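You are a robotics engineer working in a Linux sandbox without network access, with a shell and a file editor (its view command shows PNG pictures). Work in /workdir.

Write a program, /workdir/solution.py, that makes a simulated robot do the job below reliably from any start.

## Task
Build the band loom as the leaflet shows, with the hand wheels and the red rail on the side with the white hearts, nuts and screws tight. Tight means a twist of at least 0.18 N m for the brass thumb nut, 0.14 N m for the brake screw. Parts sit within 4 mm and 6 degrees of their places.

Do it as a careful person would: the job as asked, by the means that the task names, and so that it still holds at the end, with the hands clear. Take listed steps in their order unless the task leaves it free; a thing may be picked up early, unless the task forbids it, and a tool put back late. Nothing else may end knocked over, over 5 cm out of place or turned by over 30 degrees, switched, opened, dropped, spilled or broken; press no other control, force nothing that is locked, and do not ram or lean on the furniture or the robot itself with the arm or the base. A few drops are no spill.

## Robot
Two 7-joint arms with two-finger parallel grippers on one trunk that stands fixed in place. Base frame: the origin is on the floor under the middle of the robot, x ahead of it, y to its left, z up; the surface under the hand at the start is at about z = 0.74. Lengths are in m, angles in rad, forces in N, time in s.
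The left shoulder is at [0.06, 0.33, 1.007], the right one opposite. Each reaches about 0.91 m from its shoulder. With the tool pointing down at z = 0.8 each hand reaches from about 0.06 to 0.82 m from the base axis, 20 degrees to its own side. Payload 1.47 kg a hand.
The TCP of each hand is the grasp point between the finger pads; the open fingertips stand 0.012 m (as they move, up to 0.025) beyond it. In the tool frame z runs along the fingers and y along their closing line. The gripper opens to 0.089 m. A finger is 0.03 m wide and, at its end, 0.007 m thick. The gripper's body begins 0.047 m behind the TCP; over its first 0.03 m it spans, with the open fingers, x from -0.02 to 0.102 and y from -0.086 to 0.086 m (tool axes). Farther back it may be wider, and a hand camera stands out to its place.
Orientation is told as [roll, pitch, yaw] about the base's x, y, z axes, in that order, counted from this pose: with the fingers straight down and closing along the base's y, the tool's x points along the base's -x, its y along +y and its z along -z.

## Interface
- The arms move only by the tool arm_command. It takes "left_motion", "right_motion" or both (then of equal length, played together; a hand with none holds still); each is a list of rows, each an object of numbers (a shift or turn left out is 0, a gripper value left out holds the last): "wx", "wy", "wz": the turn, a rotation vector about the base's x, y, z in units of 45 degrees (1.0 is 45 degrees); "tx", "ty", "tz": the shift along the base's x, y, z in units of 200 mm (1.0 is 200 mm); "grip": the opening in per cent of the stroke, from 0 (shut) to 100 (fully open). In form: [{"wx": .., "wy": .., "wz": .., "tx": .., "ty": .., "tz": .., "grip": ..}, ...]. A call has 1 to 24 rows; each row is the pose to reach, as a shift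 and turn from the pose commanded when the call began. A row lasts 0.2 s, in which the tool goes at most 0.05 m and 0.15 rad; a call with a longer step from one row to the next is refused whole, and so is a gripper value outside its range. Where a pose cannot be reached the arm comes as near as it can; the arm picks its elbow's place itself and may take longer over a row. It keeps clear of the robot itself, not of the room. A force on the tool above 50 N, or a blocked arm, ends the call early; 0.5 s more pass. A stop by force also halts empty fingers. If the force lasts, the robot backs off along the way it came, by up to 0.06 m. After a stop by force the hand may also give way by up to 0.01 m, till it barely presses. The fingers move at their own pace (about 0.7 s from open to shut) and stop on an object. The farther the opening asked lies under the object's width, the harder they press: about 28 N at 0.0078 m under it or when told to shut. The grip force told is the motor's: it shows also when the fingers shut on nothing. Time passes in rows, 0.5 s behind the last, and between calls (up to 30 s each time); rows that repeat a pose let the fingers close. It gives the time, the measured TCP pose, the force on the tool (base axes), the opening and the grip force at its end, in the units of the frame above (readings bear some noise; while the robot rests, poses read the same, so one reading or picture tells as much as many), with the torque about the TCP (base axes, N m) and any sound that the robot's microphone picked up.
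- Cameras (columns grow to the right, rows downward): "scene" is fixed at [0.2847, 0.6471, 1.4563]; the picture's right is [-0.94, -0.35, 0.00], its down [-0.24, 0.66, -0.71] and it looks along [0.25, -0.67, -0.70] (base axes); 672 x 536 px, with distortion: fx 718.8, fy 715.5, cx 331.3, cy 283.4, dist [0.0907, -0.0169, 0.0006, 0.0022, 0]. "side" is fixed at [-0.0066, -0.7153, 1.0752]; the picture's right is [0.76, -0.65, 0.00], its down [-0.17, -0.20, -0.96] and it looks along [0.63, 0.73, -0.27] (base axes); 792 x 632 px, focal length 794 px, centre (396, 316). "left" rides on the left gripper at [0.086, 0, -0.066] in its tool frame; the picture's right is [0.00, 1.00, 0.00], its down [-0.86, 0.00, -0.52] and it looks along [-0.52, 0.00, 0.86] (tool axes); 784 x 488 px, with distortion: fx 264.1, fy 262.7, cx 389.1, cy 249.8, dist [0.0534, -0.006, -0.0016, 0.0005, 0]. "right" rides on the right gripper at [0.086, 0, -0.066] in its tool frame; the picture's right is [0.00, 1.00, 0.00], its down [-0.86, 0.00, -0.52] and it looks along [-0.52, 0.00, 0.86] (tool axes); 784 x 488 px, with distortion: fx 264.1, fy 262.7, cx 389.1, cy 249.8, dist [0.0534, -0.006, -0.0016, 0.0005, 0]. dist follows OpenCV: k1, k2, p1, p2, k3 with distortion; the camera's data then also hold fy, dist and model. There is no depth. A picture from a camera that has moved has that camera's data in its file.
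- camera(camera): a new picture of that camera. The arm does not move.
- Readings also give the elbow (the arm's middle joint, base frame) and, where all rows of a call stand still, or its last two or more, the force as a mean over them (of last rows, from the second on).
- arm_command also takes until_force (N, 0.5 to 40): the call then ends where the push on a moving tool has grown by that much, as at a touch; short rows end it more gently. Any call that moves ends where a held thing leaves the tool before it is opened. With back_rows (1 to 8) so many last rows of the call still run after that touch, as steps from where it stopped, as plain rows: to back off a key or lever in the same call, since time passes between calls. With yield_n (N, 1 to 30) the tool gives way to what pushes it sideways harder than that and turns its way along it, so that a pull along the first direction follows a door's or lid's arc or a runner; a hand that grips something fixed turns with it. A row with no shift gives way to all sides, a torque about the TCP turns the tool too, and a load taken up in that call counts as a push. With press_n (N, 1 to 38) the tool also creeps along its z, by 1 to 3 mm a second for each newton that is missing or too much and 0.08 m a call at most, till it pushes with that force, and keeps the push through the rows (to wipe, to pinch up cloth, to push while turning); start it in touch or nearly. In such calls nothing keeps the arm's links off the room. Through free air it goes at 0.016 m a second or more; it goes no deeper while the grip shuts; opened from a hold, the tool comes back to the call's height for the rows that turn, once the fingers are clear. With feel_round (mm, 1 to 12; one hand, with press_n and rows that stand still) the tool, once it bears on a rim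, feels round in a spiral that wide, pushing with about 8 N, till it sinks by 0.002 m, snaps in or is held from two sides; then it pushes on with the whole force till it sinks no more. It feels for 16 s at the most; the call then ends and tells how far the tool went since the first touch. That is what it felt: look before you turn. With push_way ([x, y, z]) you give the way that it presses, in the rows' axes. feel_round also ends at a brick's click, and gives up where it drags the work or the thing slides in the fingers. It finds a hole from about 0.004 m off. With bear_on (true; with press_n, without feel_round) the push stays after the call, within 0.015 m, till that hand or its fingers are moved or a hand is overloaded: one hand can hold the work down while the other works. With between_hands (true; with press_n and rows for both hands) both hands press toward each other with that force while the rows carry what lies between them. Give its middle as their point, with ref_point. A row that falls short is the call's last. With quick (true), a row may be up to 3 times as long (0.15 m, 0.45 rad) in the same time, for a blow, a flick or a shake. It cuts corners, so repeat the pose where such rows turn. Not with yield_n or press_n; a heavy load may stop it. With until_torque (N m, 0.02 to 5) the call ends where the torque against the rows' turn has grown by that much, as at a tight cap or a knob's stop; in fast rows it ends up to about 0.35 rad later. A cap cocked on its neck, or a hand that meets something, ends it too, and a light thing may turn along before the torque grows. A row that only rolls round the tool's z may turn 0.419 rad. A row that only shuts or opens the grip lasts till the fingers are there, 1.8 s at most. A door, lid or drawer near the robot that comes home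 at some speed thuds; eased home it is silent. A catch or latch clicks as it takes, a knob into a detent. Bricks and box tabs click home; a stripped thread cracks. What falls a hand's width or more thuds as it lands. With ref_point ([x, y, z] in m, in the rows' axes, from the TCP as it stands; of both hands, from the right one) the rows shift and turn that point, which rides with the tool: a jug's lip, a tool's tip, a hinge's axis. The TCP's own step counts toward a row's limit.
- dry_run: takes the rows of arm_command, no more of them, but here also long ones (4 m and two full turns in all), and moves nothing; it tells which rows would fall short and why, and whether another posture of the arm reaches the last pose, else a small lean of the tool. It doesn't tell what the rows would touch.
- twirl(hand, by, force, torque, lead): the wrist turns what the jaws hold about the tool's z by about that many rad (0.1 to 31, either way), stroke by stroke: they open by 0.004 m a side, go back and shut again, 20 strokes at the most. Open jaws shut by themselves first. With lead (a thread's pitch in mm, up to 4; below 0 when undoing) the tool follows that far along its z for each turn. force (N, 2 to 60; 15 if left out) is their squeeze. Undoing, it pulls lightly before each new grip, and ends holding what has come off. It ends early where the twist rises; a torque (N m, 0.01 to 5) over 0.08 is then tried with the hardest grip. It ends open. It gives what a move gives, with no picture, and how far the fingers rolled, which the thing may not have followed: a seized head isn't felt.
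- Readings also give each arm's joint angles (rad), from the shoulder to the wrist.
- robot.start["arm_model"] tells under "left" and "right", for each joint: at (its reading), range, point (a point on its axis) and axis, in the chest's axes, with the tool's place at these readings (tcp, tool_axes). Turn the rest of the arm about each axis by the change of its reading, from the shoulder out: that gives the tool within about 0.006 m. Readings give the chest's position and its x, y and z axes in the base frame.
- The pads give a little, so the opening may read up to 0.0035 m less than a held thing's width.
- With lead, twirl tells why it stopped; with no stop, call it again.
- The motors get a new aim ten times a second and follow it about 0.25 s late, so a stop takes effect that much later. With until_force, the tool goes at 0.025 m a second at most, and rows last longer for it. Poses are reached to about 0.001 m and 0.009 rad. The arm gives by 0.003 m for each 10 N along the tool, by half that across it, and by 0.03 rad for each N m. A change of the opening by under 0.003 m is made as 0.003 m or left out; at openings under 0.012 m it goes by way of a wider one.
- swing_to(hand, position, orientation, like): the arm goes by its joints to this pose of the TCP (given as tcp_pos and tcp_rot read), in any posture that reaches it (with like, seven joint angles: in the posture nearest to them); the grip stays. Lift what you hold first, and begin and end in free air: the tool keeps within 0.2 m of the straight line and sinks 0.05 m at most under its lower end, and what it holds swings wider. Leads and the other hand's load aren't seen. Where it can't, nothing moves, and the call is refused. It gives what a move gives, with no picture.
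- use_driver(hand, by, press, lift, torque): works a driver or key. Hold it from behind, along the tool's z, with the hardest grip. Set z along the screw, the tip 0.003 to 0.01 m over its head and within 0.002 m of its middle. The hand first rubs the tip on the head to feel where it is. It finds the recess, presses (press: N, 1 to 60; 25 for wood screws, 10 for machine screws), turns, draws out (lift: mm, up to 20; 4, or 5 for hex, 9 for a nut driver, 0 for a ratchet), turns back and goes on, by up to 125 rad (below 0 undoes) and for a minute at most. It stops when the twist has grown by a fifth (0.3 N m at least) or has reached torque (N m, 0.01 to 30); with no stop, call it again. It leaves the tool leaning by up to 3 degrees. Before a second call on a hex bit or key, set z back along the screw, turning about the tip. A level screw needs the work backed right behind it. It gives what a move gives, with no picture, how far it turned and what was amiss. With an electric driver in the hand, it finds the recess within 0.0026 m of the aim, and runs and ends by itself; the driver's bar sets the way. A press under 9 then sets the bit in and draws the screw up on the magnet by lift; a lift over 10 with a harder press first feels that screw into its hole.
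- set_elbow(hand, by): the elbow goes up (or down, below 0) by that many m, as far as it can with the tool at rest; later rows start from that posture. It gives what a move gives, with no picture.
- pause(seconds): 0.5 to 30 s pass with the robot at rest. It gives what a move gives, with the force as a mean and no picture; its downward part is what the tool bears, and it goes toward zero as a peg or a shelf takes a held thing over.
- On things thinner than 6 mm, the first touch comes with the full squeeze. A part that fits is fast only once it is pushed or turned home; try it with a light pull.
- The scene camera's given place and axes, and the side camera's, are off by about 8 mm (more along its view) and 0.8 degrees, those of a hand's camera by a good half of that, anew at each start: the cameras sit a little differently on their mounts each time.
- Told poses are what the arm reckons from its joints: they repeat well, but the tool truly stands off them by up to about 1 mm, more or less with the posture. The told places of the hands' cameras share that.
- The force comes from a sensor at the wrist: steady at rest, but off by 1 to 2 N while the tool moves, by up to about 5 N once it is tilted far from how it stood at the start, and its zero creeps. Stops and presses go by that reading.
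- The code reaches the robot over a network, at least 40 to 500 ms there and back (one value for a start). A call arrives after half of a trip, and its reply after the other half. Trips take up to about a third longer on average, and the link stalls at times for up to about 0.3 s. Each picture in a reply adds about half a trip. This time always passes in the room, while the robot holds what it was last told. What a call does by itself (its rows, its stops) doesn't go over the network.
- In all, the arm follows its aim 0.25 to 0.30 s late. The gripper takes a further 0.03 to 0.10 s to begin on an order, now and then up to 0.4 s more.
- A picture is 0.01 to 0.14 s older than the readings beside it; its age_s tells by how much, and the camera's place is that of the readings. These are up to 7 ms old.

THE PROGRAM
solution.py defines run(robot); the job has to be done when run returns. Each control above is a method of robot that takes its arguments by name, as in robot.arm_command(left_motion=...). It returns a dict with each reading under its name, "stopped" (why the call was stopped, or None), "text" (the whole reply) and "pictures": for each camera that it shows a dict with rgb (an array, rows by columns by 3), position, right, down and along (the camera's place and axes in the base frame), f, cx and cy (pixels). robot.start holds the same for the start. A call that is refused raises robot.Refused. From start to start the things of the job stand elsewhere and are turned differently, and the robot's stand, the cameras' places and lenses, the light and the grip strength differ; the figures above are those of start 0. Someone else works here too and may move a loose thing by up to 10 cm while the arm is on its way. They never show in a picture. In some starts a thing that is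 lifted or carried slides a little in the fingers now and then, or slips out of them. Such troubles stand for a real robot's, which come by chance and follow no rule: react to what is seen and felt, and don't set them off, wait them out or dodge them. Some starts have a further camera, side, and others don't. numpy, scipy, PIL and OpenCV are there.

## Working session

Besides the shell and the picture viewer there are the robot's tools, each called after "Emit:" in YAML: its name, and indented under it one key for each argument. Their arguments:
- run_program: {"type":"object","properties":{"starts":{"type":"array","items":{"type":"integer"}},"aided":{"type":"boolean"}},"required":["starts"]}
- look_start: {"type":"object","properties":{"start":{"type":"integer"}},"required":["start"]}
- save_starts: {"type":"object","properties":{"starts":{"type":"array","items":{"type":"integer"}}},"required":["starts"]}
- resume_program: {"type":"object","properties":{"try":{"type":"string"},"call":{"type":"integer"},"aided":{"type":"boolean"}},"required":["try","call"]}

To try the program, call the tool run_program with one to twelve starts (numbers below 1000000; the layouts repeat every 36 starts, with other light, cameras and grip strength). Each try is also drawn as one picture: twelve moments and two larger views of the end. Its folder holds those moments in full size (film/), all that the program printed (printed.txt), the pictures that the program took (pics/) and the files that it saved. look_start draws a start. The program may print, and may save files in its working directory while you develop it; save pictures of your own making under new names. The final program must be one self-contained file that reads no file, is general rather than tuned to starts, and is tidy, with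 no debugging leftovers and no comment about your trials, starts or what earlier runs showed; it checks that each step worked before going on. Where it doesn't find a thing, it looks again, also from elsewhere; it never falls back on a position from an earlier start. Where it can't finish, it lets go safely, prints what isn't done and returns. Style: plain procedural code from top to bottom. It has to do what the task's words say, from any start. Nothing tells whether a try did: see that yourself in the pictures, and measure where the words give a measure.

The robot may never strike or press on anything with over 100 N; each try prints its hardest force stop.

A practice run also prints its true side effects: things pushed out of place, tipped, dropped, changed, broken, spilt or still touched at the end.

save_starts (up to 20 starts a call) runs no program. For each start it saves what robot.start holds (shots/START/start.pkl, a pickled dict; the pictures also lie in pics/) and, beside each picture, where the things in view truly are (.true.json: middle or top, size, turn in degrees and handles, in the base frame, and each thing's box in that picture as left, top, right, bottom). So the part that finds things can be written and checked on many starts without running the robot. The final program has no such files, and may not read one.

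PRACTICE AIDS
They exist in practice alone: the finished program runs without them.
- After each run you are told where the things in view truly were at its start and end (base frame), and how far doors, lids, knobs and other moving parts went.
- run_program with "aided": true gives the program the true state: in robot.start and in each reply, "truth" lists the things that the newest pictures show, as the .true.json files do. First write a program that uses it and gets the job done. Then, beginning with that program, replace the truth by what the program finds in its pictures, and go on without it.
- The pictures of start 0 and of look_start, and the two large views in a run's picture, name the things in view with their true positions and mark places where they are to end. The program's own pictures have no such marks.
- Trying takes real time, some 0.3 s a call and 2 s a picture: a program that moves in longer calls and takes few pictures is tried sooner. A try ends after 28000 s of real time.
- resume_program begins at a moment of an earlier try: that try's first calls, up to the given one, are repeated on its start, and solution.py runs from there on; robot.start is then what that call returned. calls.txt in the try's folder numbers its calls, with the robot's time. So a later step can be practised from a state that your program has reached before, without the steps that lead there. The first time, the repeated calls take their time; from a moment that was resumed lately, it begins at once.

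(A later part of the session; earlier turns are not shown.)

View /workdir/runs/016_start72/film.png

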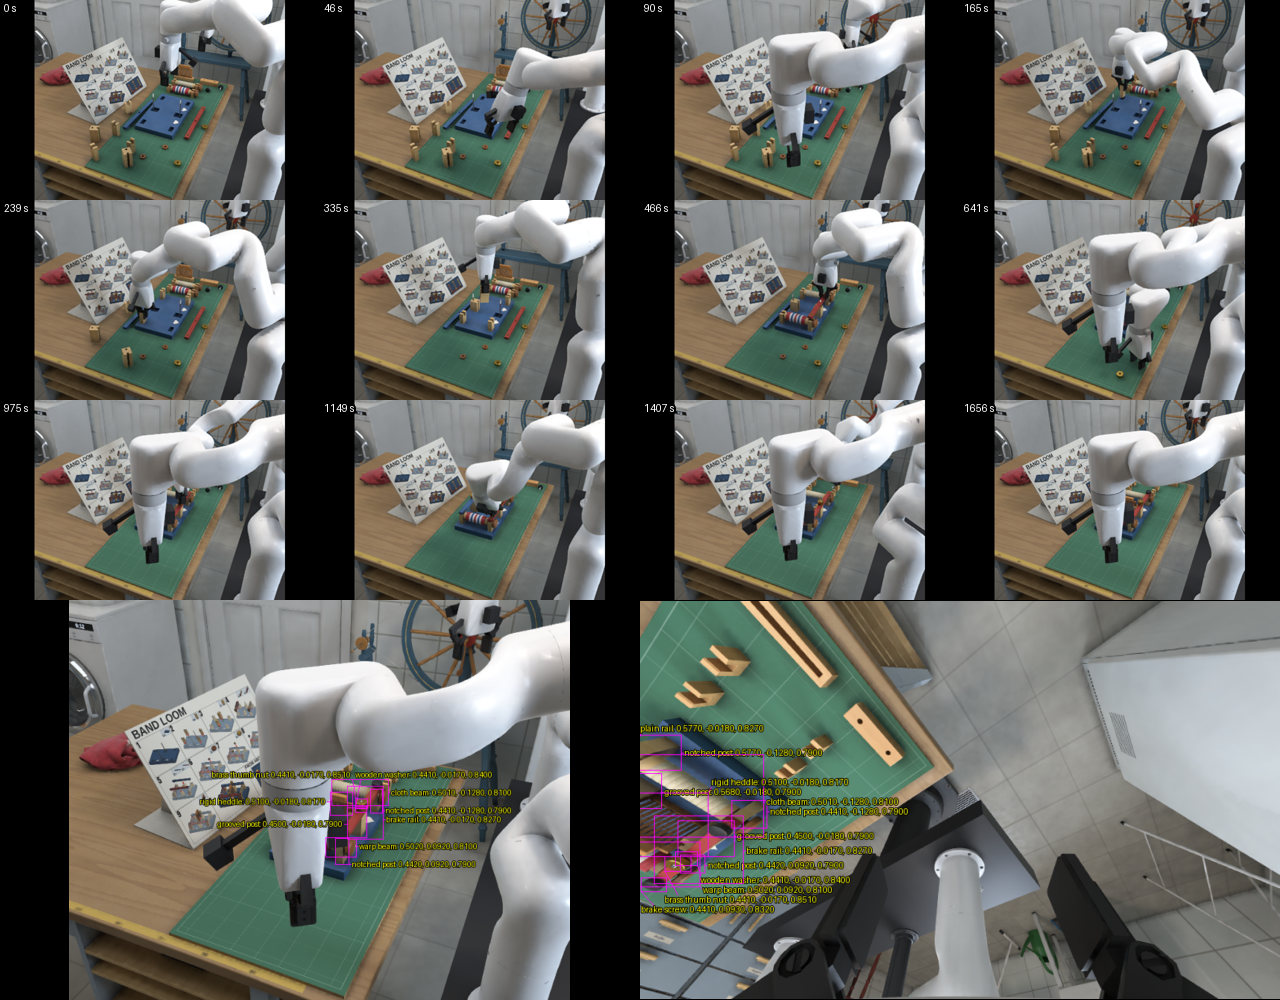

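```bash
cd /workdir; ls; wc -l src/*.py; cat dev/fl.sh; cat dev/whole.py; cat dev/rec.py
```

```text
dev
pics
runs
shots
solution.py
src
start0
  154 src/a_head.py
  178 src/b_model.py
  223 src/c_arm.py
  177 src/d_see.py
  301 src/e_find.py
  140 src/f_survey.py
  157 src/g_plan.py
  388 src/h_handle.py
  101 src/i_task.py
 1819 total
#!/bin/bash
grep -v "^\[.*\] #\|have\|checkpoint\|^\[.*\]      \[" /workdir/runs/$1/log.txt | cut -c7-170
import sys; sys.path.insert(0,'/workdir/dev')
import lib,rec
def run(robot): rec.guarded(lib.run,robot)
"""dev: logging and recording around the src modules"""
import lib,pickle,time,traceback,numpy as np,cv2,resource
from lib import S,desc
T0=time.time(); NP=[0]; TRUTH=[None]
def log(*a):
    with open('log.txt','a') as f: print(f"[{time.time()-T0:4.0f} {S['reading']['time'] if 'reading' in S else 0:4.0f}]",*a,file=f)
lib.log=log
lib.say=lambda *a:None
_cmd=lib.command; NC=[0]
def command(control,**k):
    try: r=_cmd(control,**k)
    except Exception as e: log('REFUSED',control,str(e)[:300]); raise
    NC[0]+=1
    if control=='camera':
        h=k['camera']; p=dict(r['pictures'][h]); p['rgb']=cv2.imencode('.png',p['rgb'])[1]; TRUTH[0]=r.get('truth')
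        with open('rec.bin','ab') as f: pickle.dump(dict(picture=p,hand=h,tool=lib.joint_state(h)[0],levers=lib.joint_state(h)[1],gap=lib.finger_gap(h),truth=r.get('truth'),call=NC[0],mount=dict(S['mount']),zero=dict(S['zero']),things=[dict(kind=t['kind'],pose=t['pose']) for t in S['things']],held=S['held'][h] and dict(kind=S['held'][h]['kind'],in_hand=S['held'][h]['in_hand'],width=S['held'][h]['width'])),f)
        log(f'#{NC[0]} picture {NP[0]}',h); NP[0]+=1
    else:
        h=k.get('hand') or ('left' if 'left_motion' in k else 'right')
        o={a:b for a,b in k.items() if a not in('hand','left_motion','right_motion','position','orientation','like','push_way')}
        log(f"#{NC[0]} {control[:5]} {h[0]} n={len(k.get(h+'_motion',[]))} {o or ''} p={np.round(np.array(r[h+'_tcp_pos'])*1000,1).tolist()} r={np.round(np.degrees(r[h+'_tcp_rot'])).astype(int).tolist()} F={r[h+'_contact_force']} gap={r[h+'_finger_gap']*1000:.1f} q357={np.round(r[h+'_joint angles'],1)[[2,4,6]].tolist()} {(r['stopped'] or '').replace('the force on the tool changed by as much as was asked; the commanded pose now lies on the row','touch').split(chr(39)+'s line')[0]}")
        extra=[l for l in r['text'].split('\n') if l and not l.startswith(('left_','right_','chest','time','left joints','right joints','stopped','truth'))]
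        if extra: log('    ',extra)
    return r
lib.command=command
lib.desc=desc
def checkpoint(tag=''):
    pickle.dump({k:v for k,v in S.items() if k not in('robot','models')},open(f'state{NC[0]}.pkl','wb')); log(f'=== checkpoint {NC[0]} {tag} {resource.getrusage(0).ru_maxrss>>10}MB cpu {time.process_time():.0f}')
    if NC[0] and not S.get('listed'):
        S['listed']=1
        for t in S['things']: log('  have',t['kind'],desc(t['pose']),round(t.get('merit',0),2))
lib.checkpoint=checkpoint
def restore(robot,path):
    S.update(pickle.load(open(path,'rb'))); S['robot']=robot; S['reading']=robot.start
    S['models']={k:lib.make_model(v) for k,v in lib.SHAPES.items()}; NC[0]=int(path.split('state')[-1][:-4])
def show_truth(kinds=None):
    for t in (TRUTH[0] or []):
        k=lib.NAMES.get(t['name'],t['name'])
        if kinds is None or k in kinds: log('   truth',k,t['centre'],t.get('yaw'),t.get('tilt'))
def guarded(f,*a):
    try: f(*a)
    except Exception: print(traceback.format_exc()[-900:]); log(traceback.format_exc())
    log('END')
```

```bash
cd /workdir; cat src/a_head.py src/b_model.py src/c_arm.py
```

```text
"""Builds the band loom of the leaflet with two arms and their hand cameras.

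Every thing is a small solid model.  The models are found in the pictures by their colours and edges,
and the same models serve to plan grips and paths that touch nothing.  Poses are 4 x 4 matrices.
"""
import itertools

import cv2
import numpy as np
from scipy.spatial.transform import Rotation

MM = 0.001
X, Y, Z = np.eye(3)
HANDS = ("left", "right")
TABLE_Z, MAT_Z, BASE_Z, CRUISE_Z = 0.740, 0.748, 0.772, 0.822
FULL_GAP, PLAY, APPROACH, HOVER, SLACK = 0.089, 0.014, 0.055, 0.012, 0.008
PITCH, THREAD = 0.001, 0.006
SURE, LIKELY = 0.55, 0.42
TOOL_AT_ZERO = np.diag([-1.0, 1.0, -1.0])
CAMERA_AT = np.array([0.0865, 0.0, -0.0657])
CAMERA_AXES = np.array([[0.0, -0.8559, -0.5171], [1.0, 0.0, 0.0], [0.0, -0.5171, 0.8559]])

# Solids in mm: boxes (x0, x1, y0, y1, z0, z1) and drums along z (radius, z0, z1, x, y).
# Marks on their faces: rings (radius, z, x, y) and pits (x0, x1, y0, y1, z).
# rests: the thing's own directions that may point up as it lies.  flip: a half turn about this axis changes nothing.
RAIL_BOXES = [(-128, 128, -9, 9, -3, 9), (-115.7, -104.3, -9, 9, -9, -3), (104.3, 115.7, -9, 9, -9, -3)]
RAIL_RINGS = [(3.7, 9, 0, 0), (3.7, -3, 0, 0)]
BEAM_DRUMS = [(19.8, -90.5, -82, 0, 0), (6, -82, 79, 0, 0), (15, -56, 56, 0, 0)]
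SHAPES = {
    "base": dict(
        colour="blue", rests=[Z], flip=Z, bevel=0.1, boxes=[(-90, 90, -150, 150, -24, 0)],
        drums=[(3, 0, 90, -68, 0), (3, 0, 90, 68, 0)],
        pits=[(x - 9.4, x + 9.4, y - 16.4, y + 16.4, 0) for x in (-68, 68) for y in (-110, 110)]
        + [(x - 18.4, x + 18.4, -16.4, 16.4, 0) for x in (-59, 59)]),
    "mat": dict(colour="green", rests=[Z], flip=Z, boxes=[(-180, 180, -425, 425, -8, 0)]),
    "leaflet": dict(colour="white", rests=[0.866 * Z - 0.5 * X], boxes=[(-1, 1, -210.5, 210.5, -12, 290)]),
    "cradle": dict(colour="wood", rests=[Z], flip=Z, boxes=[(x - 9, x + 9, *rest) for x in (-68, 68) for rest in (
        (-16, 16, -18, -2), (-16, -6.3, -2, 17.7), (6.3, 16, -2, 17.7))]),
    "heddle stand": dict(colour="wood", rests=[Z], flip=Z, boxes=[(-14, 14, -58, 58, -9, 10)]),
    "screw block": dict(colour="wood", rests=[Z], flip=Z, boxes=[(-50, 50, -15, 15, -12, 12)],
                        rings=[(3.8, 12, -30, 0), (3.8, 12, 30, 0)]),
    "notched post": dict(colour="wood", rests=[Z, -Z, X, Y], flip=Z, boxes=[
        (-16, 16, -9, 9, -34, 14), (-16, -6.6, -9, 9, 14, 34), (6.6, 16, -9, 9, 14, 34)]),
    "grooved post": dict(colour="wood", rests=[Z, X, Y, -Y], flip=Y, rings=[(4, -34, 0, 9), (4, 34, 0, 9)], boxes=[
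        (-16, 16, -10, 18, -34, 34), (-16, -3.7, -18, -10, -34, 34), (3.7, 16, -18, -10, -34, 34)]),
    "warp beam": dict(colour="striped", rests=[X], drums=BEAM_DRUMS + [(20, -44, 44, 0, 0)],
                      rings=[(20, z, 0, 0) for z in range(-28, 29, 8)]),
    "cloth beam": dict(colour="cream", rests=[X], drums=BEAM_DRUMS + [(15.4, -44, 44, 0, 0)]),
    "red rail": dict(colour="red", rests=[Z, -Z, Y], flip=Z, boxes=RAIL_BOXES,
                     rings=RAIL_RINGS + [(2.8, z, x, 0) for x in (-110, 110) for z in (-9, 9)]),
    "blue rail": dict(colour="blue", rests=[Z, -Z, Y], flip=Z, boxes=RAIL_BOXES, rings=RAIL_RINGS),
    "washer": dict(colour="brown", rests=[Z, X], flip=X, bevel=0.35, drums=[(12, -4, 4, 0, 0)],
                   rings=[(3.7, -4, 0, 0), (3.7, 4, 0, 0)]),
    "nut": dict(colour="brass", rests=[Z, -Z, X], bevel=0.35, drums=[(13, -3, 7, 0, 0), (7, -7, -3, 0, 0)],
                rings=[(3.5, -7, 0, 0), (3.5, 7, 0, 0)]),
    "screw": dict(colour="grey", rests=[X, -Z, 0.914 * X + 0.407 * Z], shank=range(-14, 3, 2),
                  bevel=0.5, drums=[(13, 6, 16, 0, 0), (3, -16, 6, 0, 0)]),
    "heddle": dict(colour="orange", rests=[Z, X], flip=Z,
                   boxes=[(-2.8, 2.8, -48, 48, -45, 29), (-5.8, 5.8, -33, 33, 29, 44.5)]),
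}

# Grips in mm: the closing axis, the width there, the points to grip and how far the fingertips may reach past them.
POST_POINTS = [(0, 0, -21), (0, 0, 0), (0, 0, 21)]
RAIL_GRIPS = [(Y, 18, [(0, 0, 3), (-45, 0, 3), (45, 0, 3)], (8, 3.5, 0, -4)), (Z, 12, [(0, 0, 3)], (6, 0, -4))]
GRIPS = {
    "notched post": [(Y, 18, POST_POINTS, (11, 3, -5)), (X, 32, POST_POINTS, (11, 3, -5))],
    "grooved post": [(X, 32, POST_POINTS, (11, 3)), (Y, 36, POST_POINTS, (11, 3))],
    "warp beam": [(Y, 40, [(0, 0, -8)], (12, 7))],
    "cloth beam": [(Y, 30.8, [(0, 0, -8)], (12, 7))],
    "red rail": RAIL_GRIPS,
    "blue rail": RAIL_GRIPS,
    "washer": [(Y, 24, [(0, 0, 0)], (8, 2, 0.5, -1.5, -3.5)), (Z, 8, [(0, 0, 0)], (6, 0))],
    "nut": [(Y, 26, [(0, 0, 2)], (6, 3.5, 1.5, -1, -3)), (Z, 14, [(0, 0, 0)], (7, 0))],
    "screw": [(Y, 26, [(0, 0, 11)], (8, 5, 3, 1.5, 0)), (Z, 10, [(0, 0, 11)], (6, 0, -5.5, -8)),
              (Y, 6, [(0, 0, -2), (0, 0, -8), (0, 0, -13)], (5, 2))],
    "heddle": [(X, 11.6, [(0, 0, 37)], (6,)), (Y, 66, [(0, 0, 37)], (6, 2, -2, -7))],
}

HOLDERS = {"warp beam": "cradle", "cloth beam": "cradle", "heddle": "heddle stand"}

# Ranges of hue in degrees, and of saturation and brightness as shares of the most.
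COLOURS = {
    "blue": [(190, 245, 0.2, 1, 0.08, 1)], "green": [(95, 180, 0.12, 1, 0.08, 1)], "red": [(-25, 16, 0.3, 1, 0.12, 1)],
    "wood": [(18, 62, 0.15, 0.85, 0.15, 1)], "orange": [(14, 45, 0.35, 1, 0.12, 1)], "brown": [(0, 33, 0.15, 0.9, 0.12, 1)],
    "cream": [(15, 75, 0.03, 0.75, 0.2, 1)], "white": [(0, 360, 0, 0.3, 0.4, 1)], "striped": [(180, 430, 0, 1, 0.15, 1)],
    "brass": [(30, 85, 0.18, 1, 0.12, 1), (0, 360, 0, 0.25, 0.85, 1)],
    "grey": [(0, 360, 0, 0.19, 0, 0.7), (180, 440, 0, 0.28, 0, 0.6), (0, 360, 0, 0.5, 0, 0.14)],
}

S = {}


class Trouble(Exception):
    """A step did not go as planned."""


class Blocked(Trouble):
    """The hand can't get to a pose."""


# ---------------------------------------------------------------- poses

def turn(axis, degrees):
    """Rotation matrices about an axis, for one angle or many."""
    return Rotation.from_rotvec(np.multiply.outer(np.radians(degrees), axis)).as_matrix()


def rotvec(R):
    return Rotation.from_matrix(R).as_rotvec()


def pose(p=(0, 0, 0), R=np.eye(3)):
    p, R = np.asarray(p, float), np.asarray(R, float)
    T = np.zeros(np.broadcast_shapes(p.shape[:-1], R.shape[:-2]) + (4, 4))
    T[..., :3, :3], T[..., :3, 3], T[..., 3, 3] = R, p, 1
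    return T


def inverse(T):
    R = np.swapaxes(T[..., :3, :3], -1, -2)
    return pose(-np.einsum("...ij,...j->...i", R, T[..., :3, 3]), R)


def shifted(T, shift):
    return pose(T[..., :3, 3] + shift, T[..., :3, :3])


def nudged(T, step):
    """The pose shifted by step[:3] and turned about its own origin by step[3:], in base axes."""
    return pose(T[:3, 3] + step[:3], Rotation.from_rotvec(step[3:]).as_matrix() @ T[:3, :3])


def step_between(A, B):
    return np.r_[B[:3, 3] - A[:3, 3], rotvec(B[:3, :3] @ A[:3, :3].T)]


def apply(T, points):
    return np.asarray(points) @ T[:3, :3].T + T[:3, 3]


def length(v):
    return np.sqrt(np.einsum("...i,...i", v, v))


def unit(v):
    return v / np.maximum(length(v), 1e-9)[..., None]


def turn_onto(a, b):
    """The shortest turn that takes one direction to another."""
    axis = np.cross(a, b)
    if length(axis) < 1e-6:
        axis = np.cross(a, np.eye(3)[np.argmin(np.abs(a))])
    return turn(unit(axis), np.degrees(np.arccos(np.clip(unit(a) @ unit(b), -1, 1))))

# ---------------------------------------------------------------- solid models

def inside(model, points):
    """Which points lie in the model's solids."""
    p = points[:, None]
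    hit = ((p > model["boxes"][:, 0]) & (p < model["boxes"][:, 1])).all(2).any(1)
    r, z0, z1, x, y = model["drums"].T
    return hit | ((np.hypot(p[..., 0] - x, p[..., 1] - y) < r) & (p[..., 2] > z0) & (p[..., 2] < z1)).any(1)


def blocked(model, points, eye, margin):
    """Which sight lines from the points to the eye pass through the model, grown by the margin."""
    p, d = points[:, None], (eye - points)[:, None] + 1e-9
    a, b = (model["boxes"][:, 0] - margin - p) / d, (model["boxes"][:, 1] + margin - p) / d
    hit = (np.maximum(np.minimum(a, b).max(2), 0) < np.minimum(np.maximum(a, b).min(2), 1)).any(1)
    if len(model["drums"]):
        r, z0, z1, x, y = model["drums"].T
        px, py, flat = p[..., 0] - x, p[..., 1] - y, d[..., 0] ** 2 + d[..., 1] ** 2
        middle = -(px * d[..., 0] + py * d[..., 1]) / flat
        half = np.sqrt(np.maximum(middle ** 2 - (px * px + py * py - (r + margin) ** 2) / flat, 0))
        a, b = (z0 - margin - p[..., 2]) / d[..., 2], (z1 + margin - p[..., 2]) / d[..., 2]
        enter = np.maximum(np.maximum(np.minimum(a, b), middle - half), 0)
        hit |= (enter < np.minimum(np.minimum(np.maximum(a, b), middle + half), 1)).any(1)
    return hit


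def line_samples(a, b, spacing):
    """Rows of point, tangent and shift by the bevel along a line."""
    n = max(int(round(length(b - a) / spacing)), 1)
    return np.c_[a + (b - a) * (np.arange(n)[:, None] + 0.5) / n, np.tile(unit(b - a), (n, 1)), np.zeros((n, 3))]


def ring_samples(r, z, x, y, spacing):
    n = max(int(2 * np.pi * r / spacing), 10)
    a = np.arange(n) * 2 * np.pi / n
    return np.c_[x + r * np.cos(a), y + r * np.sin(a), np.full(n, z), -np.sin(a), np.cos(a), np.zeros((n, 4))]


def solid(boxes=(), drums=()):
    """Boxes and drums in mm as a model, with a box round each drum for the clearance tests."""
    boxes = np.array(boxes, float).reshape(-1, 3, 2).transpose(0, 2, 1) * MM
    drums = np.array(drums, float).reshape(-1, 5) * MM
    hulls = np.array(list(boxes) + [[[x - r, y - r, z0], [x + r, y + r, z1]] for r, z0, z1, x, y in drums])
    return dict(boxes=boxes, drums=drums, hulls=hulls)


def make_model(shape):
    """The solids of a shape, points on its edges and points in its body."""
    model = solid(shape.get("boxes", ()), shape.get("drums", ()))
    low, high = model["hulls"][:, 0].min(0), model["hulls"][:, 1].max(0)
    size = length(high - low)
    spacing = np.clip(size / 22, 2.5 * MM, 7 * MM)
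    edges = [ring_samples(r, z, x, y, spacing) for r, z0, z1, x, y in model["drums"] for z in (z0, z1)]
    for box in model["boxes"]:
        for axis, i, j in itertools.product(range(3), (0, 1), (0, 1)):
            ends = np.tile(box[np.roll([0, i, j], axis), range(3)], (2, 1))
            ends[:, axis] = box[:, axis]
            edges.append(line_samples(*ends, spacing))
    edges = np.vstack(edges)
    level = np.abs(edges[:, 5:6]) < 0.5
    u = np.where(level, Z, X)
    v = np.cross(edges[:, 3:6], u)
    corners = np.array([a * u + b * v for a in (-1, 1) for b in (-1, 1)])
    filled = np.array([inside(model, edges[:, :3] + 0.2 * MM * corner) for corner in corners])
    edges[:, 6:] = shape.get("bevel", 0.12) * MM * (corners * filled[..., None]).sum(0) * (2 - filled.sum(0))[:, None]
    edges = [edges[filled.sum(0) % 2 == 1]]
    edges += [ring_samples(*np.array(ring) * MM, spacing) for ring in shape.get("rings", ())]
    for x0, x1, y0, y1, z in shape.get("pits", ()):
        corners = np.array([(x0, y0, z), (x1, y0, z), (x1, y1, z), (x0, y1, z)]) * MM
        edges += [line_samples(corners[k - 1], corners[k], 4 * MM) for k in range(4)]
    body = low + (high - low) * np.random.default_rng(0).uniform(0.06, 0.94, (600, 3))
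    flips = np.array([np.eye(3)] + ([turn(shape["flip"], 180)] if "flip" in shape else []))
    body = body[inside(model, body)][:60]
    patches = [body] + ([np.outer(shape["shank"], Z * MM)] if "shank" in shape else [])
    return dict(model, edges=np.vstack(edges), body=body, patches=patches, size=size, spacing=spacing,
                low=low, high=high, radius=length(np.maximum(-low, high)), round=not len(model["boxes"]), flips=flips,
                colour=shape["colour"], rests=np.array(shape.get("rests", [Z])))


def angles_to(model, R, others):
    """The angles in degrees from an orientation to others, not counting turns that change nothing."""
    between = np.swapaxes(others @ model["flips"][:, None], -1, -2) @ R
    cosine = between[..., 2, 2] if model["round"] else (np.trace(between, axis1=-2, axis2=-1) - 1) / 2
    return np.degrees(np.arccos(np.clip(cosine.max(0), -1, 1)))


def distinct(model, R, degrees):
    """The numbers of the orientations that differ from all earlier ones."""
    left, kept = np.arange(len(R)), []
    while len(left):
        kept.append(left[0])
        left = left[angles_to(model, R[left[0]], R[left]) > degrees]
    return kept


def visible_edges(model, eye):
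    """The edge and outline points that show from an eye given in the model's frame."""
    edges = [model["edges"]]
    for r, z0, z1, x, y in model["drums"]:
        away = np.hypot(eye[0] - x, eye[1] - y)
        if away > 1.5 * r:
            for a in np.arctan2(eye[1] - y, eye[0] - x) + np.array([-1, 1]) * np.arccos(r / away):
                foot = np.array([x + r * np.cos(a), y + r * np.sin(a), z0])
                edges.append(line_samples(foot, foot + Z * (z1 - z0), model["spacing"]))
    edges = np.vstack(edges)
    edges = edges[~blocked(model, edges[:, :3], eye, -0.1 * MM)]
    return np.c_[edges[:, :3] + edges[:, 6:], edges[:, 3:6]]


def outline_table(model):
    """For 12 x 24 viewing directions, 36 of the edge points that show."""
    if "table" not in model:
        ways = [turn(Z, 15 * j - 172.5) @ turn(Y, 15 * i + 7.5) @ Z for i in range(12) for j in range(24)]
        rows = [visible_edges(model, (0.3 + model["size"]) * way) for way in ways]
        model["table"] = np.array([e[np.linspace(0, len(e) - 1, 36).astype(int)] for e in rows], np.float32)
    return model["table"]


def lowest(model, R):
    """How far the model reaches below its origin, for one orientation or many."""
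    up = R[..., 2, :][..., None, :]
    middle, half = model["boxes"].mean(1), np.diff(model["boxes"], axis=1)[:, 0] / 2
    r, z0, z1, x, y = model["drums"].T
    boxes = (np.abs(up) * half - up * middle).sum(-1)
    drums = (r * np.hypot(up[..., 0], up[..., 1]) - np.minimum(up[..., 2] * z0, up[..., 2] * z1)
             - up[..., 0] * x - up[..., 1] * y)
    return np.concatenate([boxes, drums], -1).max(-1)


def tip_reach(gap):
    """How far the fingertips stand beyond the TCP at an opening."""
    return np.sqrt(0.055 ** 2 - (0.0355 - (FULL_GAP - gap) / 2) ** 2) - 0.030


def finger_boxes(gap):
    """The fingers (four boxes) and their links in the tool frame, in mm."""
    g, e = gap / 2 / MM, tip_reach(gap) / MM
    side = [(15, g, g + 7, e - 12, e), (16, g, g + 16, e - 42, e - 9), (15, g, g + 28, e - 60, e - 40),
            (13, 20, g + 52, -90, e - 56)]
    return [(-x, x, *sorted((s * y0, s * y1)), z0, z1) for x, y0, y1, z0, z1 in side for s in (-1, 1)]


def finger_model(gap):
    return solid(finger_boxes(gap))


def hand_model(gap):
    """Fingers, body, camera and wrist in the tool frame."""
    return solid(finger_boxes(gap) + [(-31, 31, -55, 55, -160, -47), (68, 112, -16, 16, -100, -52),
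                                      (30, 80, -8, 8, -130, -80), (-58, -30, -17, 17, -123, -77),
                                      (-45, 45, -50, 50, -300, -150)])


def placed_boxes(model, T):
    """Frames and half sizes of a model's boxes at one pose or many."""
    frames = T[..., None, :, :] @ pose(model["hulls"].mean(1))
    return frames, np.broadcast_to(np.diff(model["hulls"], axis=1)[:, 0] / 2, frames.shape[:-2] + (3,))


def gaps(boxes, others, far=0.03):
    """The free distance from each of the boxes to the nearest of the others, up to far."""
    frames, halves = boxes[0].reshape(-1, 4, 4), boxes[1].reshape(-1, 3)
    result, middles, radii = np.full(len(frames), far), frames[:, :3, 3].copy(), length(halves)
    for frame, half in zip(*others):
        t = (middles - frame[:3, 3]) @ frame[:3, :3]
        near = np.flatnonzero(length(np.maximum(np.abs(t) - half, 0)) - radii < result)
        if not len(near):
            continue
        axes = np.swapaxes(frames[near, :3, :3], 1, 2) @ frame[:3, :3]
        crossed = np.cross(axes[:, :, None], np.eye(3)).reshape(-1, 9, 3)
        ways = np.concatenate([axes, np.broadcast_to(np.eye(3), axes.shape), crossed], 1)
        apart = (np.abs(ways @ t[near, :, None]) - np.abs(ways @ np.swapaxes(axes, 1, 2)) @ halves[near, :, None]
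                 )[..., 0] - np.abs(ways) @ half
        apart = np.where(length(ways) > 0.05, apart / np.maximum(length(ways), 0.05), -1)
        result[near] = np.minimum(result[near], apart.max(1))
    return result.reshape(boxes[0].shape[:-2])


# ---------------------------------------------------------------- the arms

def arm_poses(hand, joints):
    """Tool poses, joint places and joint axes for rows of joint angles."""
    arm = S["arms"][hand]
    R, t = np.tile(np.eye(3), (len(joints), 1, 1)), np.tile(S["chest"], (len(joints), 1))
    places, axes = [], []
    for axis, point, angle in zip(unit(np.array(arm["axis"])), np.array(arm["point"]), (joints - arm["at"]).T):
        places.append(R @ point + t)
        axes.append(R @ axis)
        K = np.cross(np.eye(3), axis)
        R = R @ (np.eye(3) + np.sin(angle)[:, None, None] * K + (1 - np.cos(angle))[:, None, None] * K @ K)
        t = places[-1] - R @ point
    return pose(R @ arm["tcp"] + t, R @ np.array(arm["tool_axes"]).T), np.stack(places, 1), np.stack(axes, 1)


def shoulder(hand):
    return S["chest"] + S["arms"][hand]["point"][0]


def solve_arm(hand, T):
    """Elbow-up joint angles that come nearest to each tool pose, and by how much they miss it."""
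    sense = np.sign(S["arms"][hand]["axis"][0][2])
    wrist = T[:, :3, 3] - 0.15 * T[:, :3, 2] - shoulder(hand)
    bearing = np.arctan2(wrist[:, 1], wrist[:, 0])
    joints = np.tile([0, 0.2, 0, 1.8, 0, 1.2, 0], (len(T), 1))
    joints[:, 0] = sense * bearing
    joints[:, 6] = sense * (bearing - np.arctan2(-T[:, 0, 1], T[:, 1, 1]) + np.pi)
    low, high = np.array([[-2.8, -1.2, 0, 0.64, -1.9, 0.25, -9], [2.8, 1.6, 0, 3.0, 1.9, 2.8, 9]])
    for _ in range(14):
        now, places, axes = arm_poses(hand, joints)
        error = np.c_[T[:, :3, 3] - now[:, :3, 3], 0.15 * np.cross(now[:, :3, :3], T[:, :3, :3], axis=1).sum(2)]
        J = np.concatenate([np.cross(axes, now[:, None, :3, 3] - places), 0.3 * axes], 2)
        pull = (J @ error[..., None])[..., 0]
        J[((joints <= low) & (pull <= 0)) | ((joints >= high) & (pull >= 0))] = 0
        step = (J @ np.linalg.solve(np.swapaxes(J, 1, 2) @ J + 2e-4 * np.eye(6), error[..., None]))[..., 0]
        joints = np.clip(joints + step / np.maximum(np.abs(step).max(1, keepdims=True) / 0.5, 1), low, high)
    joints[:, 6] = (joints[:, 6] + np.pi) % (2 * np.pi) - np.pi
    return joints, length(error) + (np.einsum("nij,nij->n", now[:, :3, :3], T[:, :3, :3]) < 2)


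def in_reach(hand, T):
    """Joint angles for tool poses, and which of them are reached with room to spare at the wrist."""
    joints, miss = solve_arm(hand, T)
    return joints, (miss < 1 * MM) & (np.abs(joints[:, 6]) < 2.75)


def forearm_boxes(hand, joints):
    places = arm_poses(hand, joints)[1]
    along = places[:, 4] - places[:, 3]
    side = unit(np.cross(Z, along) + 1e-6)
    frames = pose(places[:, 3] + along / 2, np.stack([unit(along), side, np.cross(unit(along), side)], 2))
    return frames, np.c_[length(along) / 2 + 0.06, np.tile([0.085, 0.065], (len(joints), 1))]


def obstacles(without=()):
    """The boxes of the robot's columns and of all things, the lost ones where they were last."""
    skipped = list(without) + list(S["held"].values())
    placed = [(t["kind"], t.get("last") if t["pose"] is None else t["pose"]) for t in S["things"]
              if t["kind"] != "mat" and not any(t is other for other in skipped)]
    parts = [placed_boxes(S["models"][kind], T) for kind, T in placed if T is not None]
    parts += [placed_boxes(solid([(-75, 75, -75, 75, -270, 70)]), pose(shoulder(hand))) for hand in HANDS]
    return np.concatenate([p[0] for p in parts]), np.concatenate([p[1] for p in parts])


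def floors():
    parts = [placed_boxes(solid([(-2000, 2000, -2000, 2000, -200, 0)]), pose(TABLE_Z * Z))]
    parts += [placed_boxes(S["models"]["mat"], t["pose"]) for t in every("mat")]
    return np.concatenate([p[0] for p in parts]), np.concatenate([p[1] for p in parts])


def hand_room(T, gap, around, far=0.03):
    """The least free room of the hand at tool poses; the fingers may come closer to things than its body."""
    boxes = placed_boxes(hand_model(gap), T)
    spare = np.where(np.arange(boxes[0].shape[-3]) < 4, 0, 3 * MM)
    to_floor = gaps(boxes, floors(), 0.008) - 2 * spare
    return np.minimum(gaps(boxes, around, far) - spare, np.where(to_floor > 1 * MM, 1, to_floor - 1 * MM)).min(-1)


def every(kind):
    return [t for t in S["things"] if t["kind"] == kind and t["pose"] is not None]


def joint_state(hand):
    """The told tool pose, and how it shifts and turns with each joint."""
    reading = S["reading"]
    T = pose(reading[hand + "_tcp_pos"], Rotation.from_euler("xyz", reading[hand + "_tcp_rot"]).as_matrix() @ TOOL_AT_ZERO)
    _, places, axes = arm_poses(hand, np.array([reading[hand + "_joint angles"]]))
    return T, np.c_[np.cross(axes[0], T[:3, 3] - places[0]), axes[0]].T


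def tool_pose(hand):
    told, levers = joint_state(hand)
    return nudged(told, levers @ S["zero"][hand])


def finger_gap(hand):
    return S["reading"][hand + "_finger_gap"]


def command(control, **arguments):
    """Calls one of the robot's controls and keeps its readings."""
    reply = getattr(S["robot"], control)(**arguments)
    if "left_tcp_pos" in reply:
        S["reading"] = reply
    return reply


def rows_from(start, poses):
    steps = [step_between(start, T) / np.repeat([0.2, np.pi / 4], 3) for T in poses]
    return [dict(zip(("tx", "ty", "tz", "wx", "wy", "wz"), map(float, step))) for step in steps]


def move(hand, goals, gap=None, pace=1.0, rest=0, **options):
    """Moves in straight lines through the goals; tells why the move was stopped, if it was."""
    path, last = [], tool_pose(hand)
    for goal in np.reshape(goals, (-1, 4, 4)):
        step = step_between(last, goal)
        n = int(max(length(step[:3]) / 0.046, length(step[3:]) / 0.14) / pace) + 1
        path += [nudged(last, step * (k + 1) / n) for k in range(n)]
        last = goal
    path += [last] * rest
    for first in range(0, len(path), 20):
        start, some = tool_pose(hand), path[first:first + 20]
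        if first:
            some.insert(0, path[first - 1])
        rows = rows_from(start, some)
        if gap is not None:
            rows = [dict(row, grip=float(np.clip(100 * gap / FULL_GAP, 0, 100))) for row in rows]
        stopped = command("arm_command", **{hand + "_motion": rows}, **options)["stopped"]
        held, miss = S["held"][hand], step_between(some[-1], tool_pose(hand))
        if held and finger_gap(hand) < held["width"] - 5 * MM:
            S["held"][hand], held["last"] = None, tool_pose(hand) @ held["in_hand"]
            held["last"][2, 3] = ground_under(held["last"][:3, 3]) + lowest(S["models"][held["kind"]], held["last"][:3, :3])
            raise Trouble(f"the {held['kind']} slipped out of the fingers")
        if stopped or length(miss[:3]) > 6 * MM or length(miss[3:]) > 0.04:
            return stopped or "fell short"
    return None


def grip(hand, gap):
    move(hand, tool_pose(hand), gap=gap)


def natural_joints(hand):
    """The arm's joint angles with the elbow up, at the pose it has."""
    joints = solve_arm(hand, tool_pose(hand)[None])[0][0]
    joints[6] += 2 * np.pi * np.round((S["reading"][hand + "_joint angles"][6] - joints[6]) / (2 * np.pi))
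    return joints


def swing(hand, T):
    """Goes to a pose in free air and takes up the elbow-up posture there."""
    command("swing_to", hand=hand, position=T[:3, 3].tolist(), like=solve_arm(hand, T[None])[0][0].tolist(),
            orientation=Rotation.from_matrix(T[:3, :3] @ TOOL_AT_ZERO).as_euler("xyz").tolist())


def free_path(hand, goal, gap):
    """The lowest free path to the goal: up, across by the joints, and down."""
    start, held = tool_pose(hand), S["held"][hand]
    around = obstacles()
    first, last = natural_joints(hand), solve_arm(hand, goal[None])[0][0]
    best, under = (-1, None), 0.03
    if held:
        ends = np.array([start, goal]) @ held["in_hand"]
        under = max(under, *([start[2, 3], goal[2, 3]] - ends[:, 2, 3] + lowest(S["models"][held["kind"]], ends[:, :3, :3])))
    heights = CRUISE_Z + under + np.array([0, 0.03, 0.06, 0.09, 0.12, 0.16, 0.2, 0.26])
    for height in [0] * int(length(goal[:2, 3] - start[:2, 3]) < 0.04) + list(heights):
        raised = np.array([shifted(T, Z * max(height - T[2, 3], 0)) for T in (start, goal)])
        knots = [first, *solve_arm(hand, raised)[0], last]
        knots[1][6] += 2 * np.pi * np.round((first[6] - knots[1][6]) / (2 * np.pi))
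        knots[2][6] += 2 * np.pi * np.round((last[6] - knots[2][6]) / (2 * np.pi))
        legs = [a + (b - a) * np.linspace(0, 1, int(np.abs(b - a).max() / 0.025) + 2)[1:, None]
                for a, b in zip(knots, knots[1:])]
        joints = np.vstack(legs)
        path = arm_poses(hand, joints)[0]
        room = np.minimum(hand_room(path, gap, around), gaps(forearm_boxes(hand, joints), around))
        room = np.minimum(room, gaps(placed_boxes(hand_model(gap), path), floors()).min(1))
        if held:
            boxes = placed_boxes(S["models"][held["kind"]], path @ held["in_hand"])
            room = np.minimum(room, np.minimum(gaps(boxes, around), gaps(boxes, floors())).min(1))
        from_ends = np.minimum(length(path[:, :2, 3] - start[:2, 3]), length(path[:, :2, 3] - goal[:2, 3]))
        need = np.clip(min(room[0], room[-1]) - 2 * MM + from_ends / 3, -1, 0.018)
        if (room - need).min() > best[0]:
            best = ((room - need).min(), path)
        if best[0] >= 0:
            break
    if best[0] < -8 * MM:
        raise Blocked("no free path")
    kept = [start]
    for T, following in zip(best[1], best[1][1:]):
        step = step_between(kept[-1], following)
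        bend = unit(T[:3, 3] - kept[-1][:3, 3]) @ unit(following[:3, 3] - T[:3, 3])
        if length(step[:3]) > 0.045 or length(step[3:]) > 0.135 or (bend < 0.8 and length(step[:3]) > 0.015):
            kept.append(T)
    return np.array(kept[1:] + [goal])


def park_pose(hand):
    side = np.sign(shoulder(hand)[1])
    return pose((0.33, side * 0.52, 1.06), turn(Z, 180 + side * 35) @ TOOL_AT_ZERO)


def travel(hand, goal, gap=None, rest=1):
    """Takes the hand to a pose through free air, with the other hand out of the way."""
    for other in HANDS:
        if other != hand and length(tool_pose(other)[:3, 3] - park_pose(other)[:3, 3]) > 0.02:
            cross(other, park_pose(other), None, 0)
    cross(hand, goal, gap, rest)


def cross(hand, goal, gap, rest):
    for _ in range(2):
        sag = arm_poses(hand, natural_joints(hand)[None])[1][0, 3, 2] - S["reading"][hand + "_elbow"][2]
        if sag > 0.04:
            command("set_elbow", hand=hand, by=float(sag))
        path = free_path(hand, goal, max(finger_gap(hand), gap or 0))
        stopped = move(hand, path, gap=gap, rest=rest)
        if stopped != "fell short":
            break
    if stopped:
        raise (Blocked if stopped == "fell short" else Trouble)(f"the {hand} hand was stopped on its way: {stopped}")
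```

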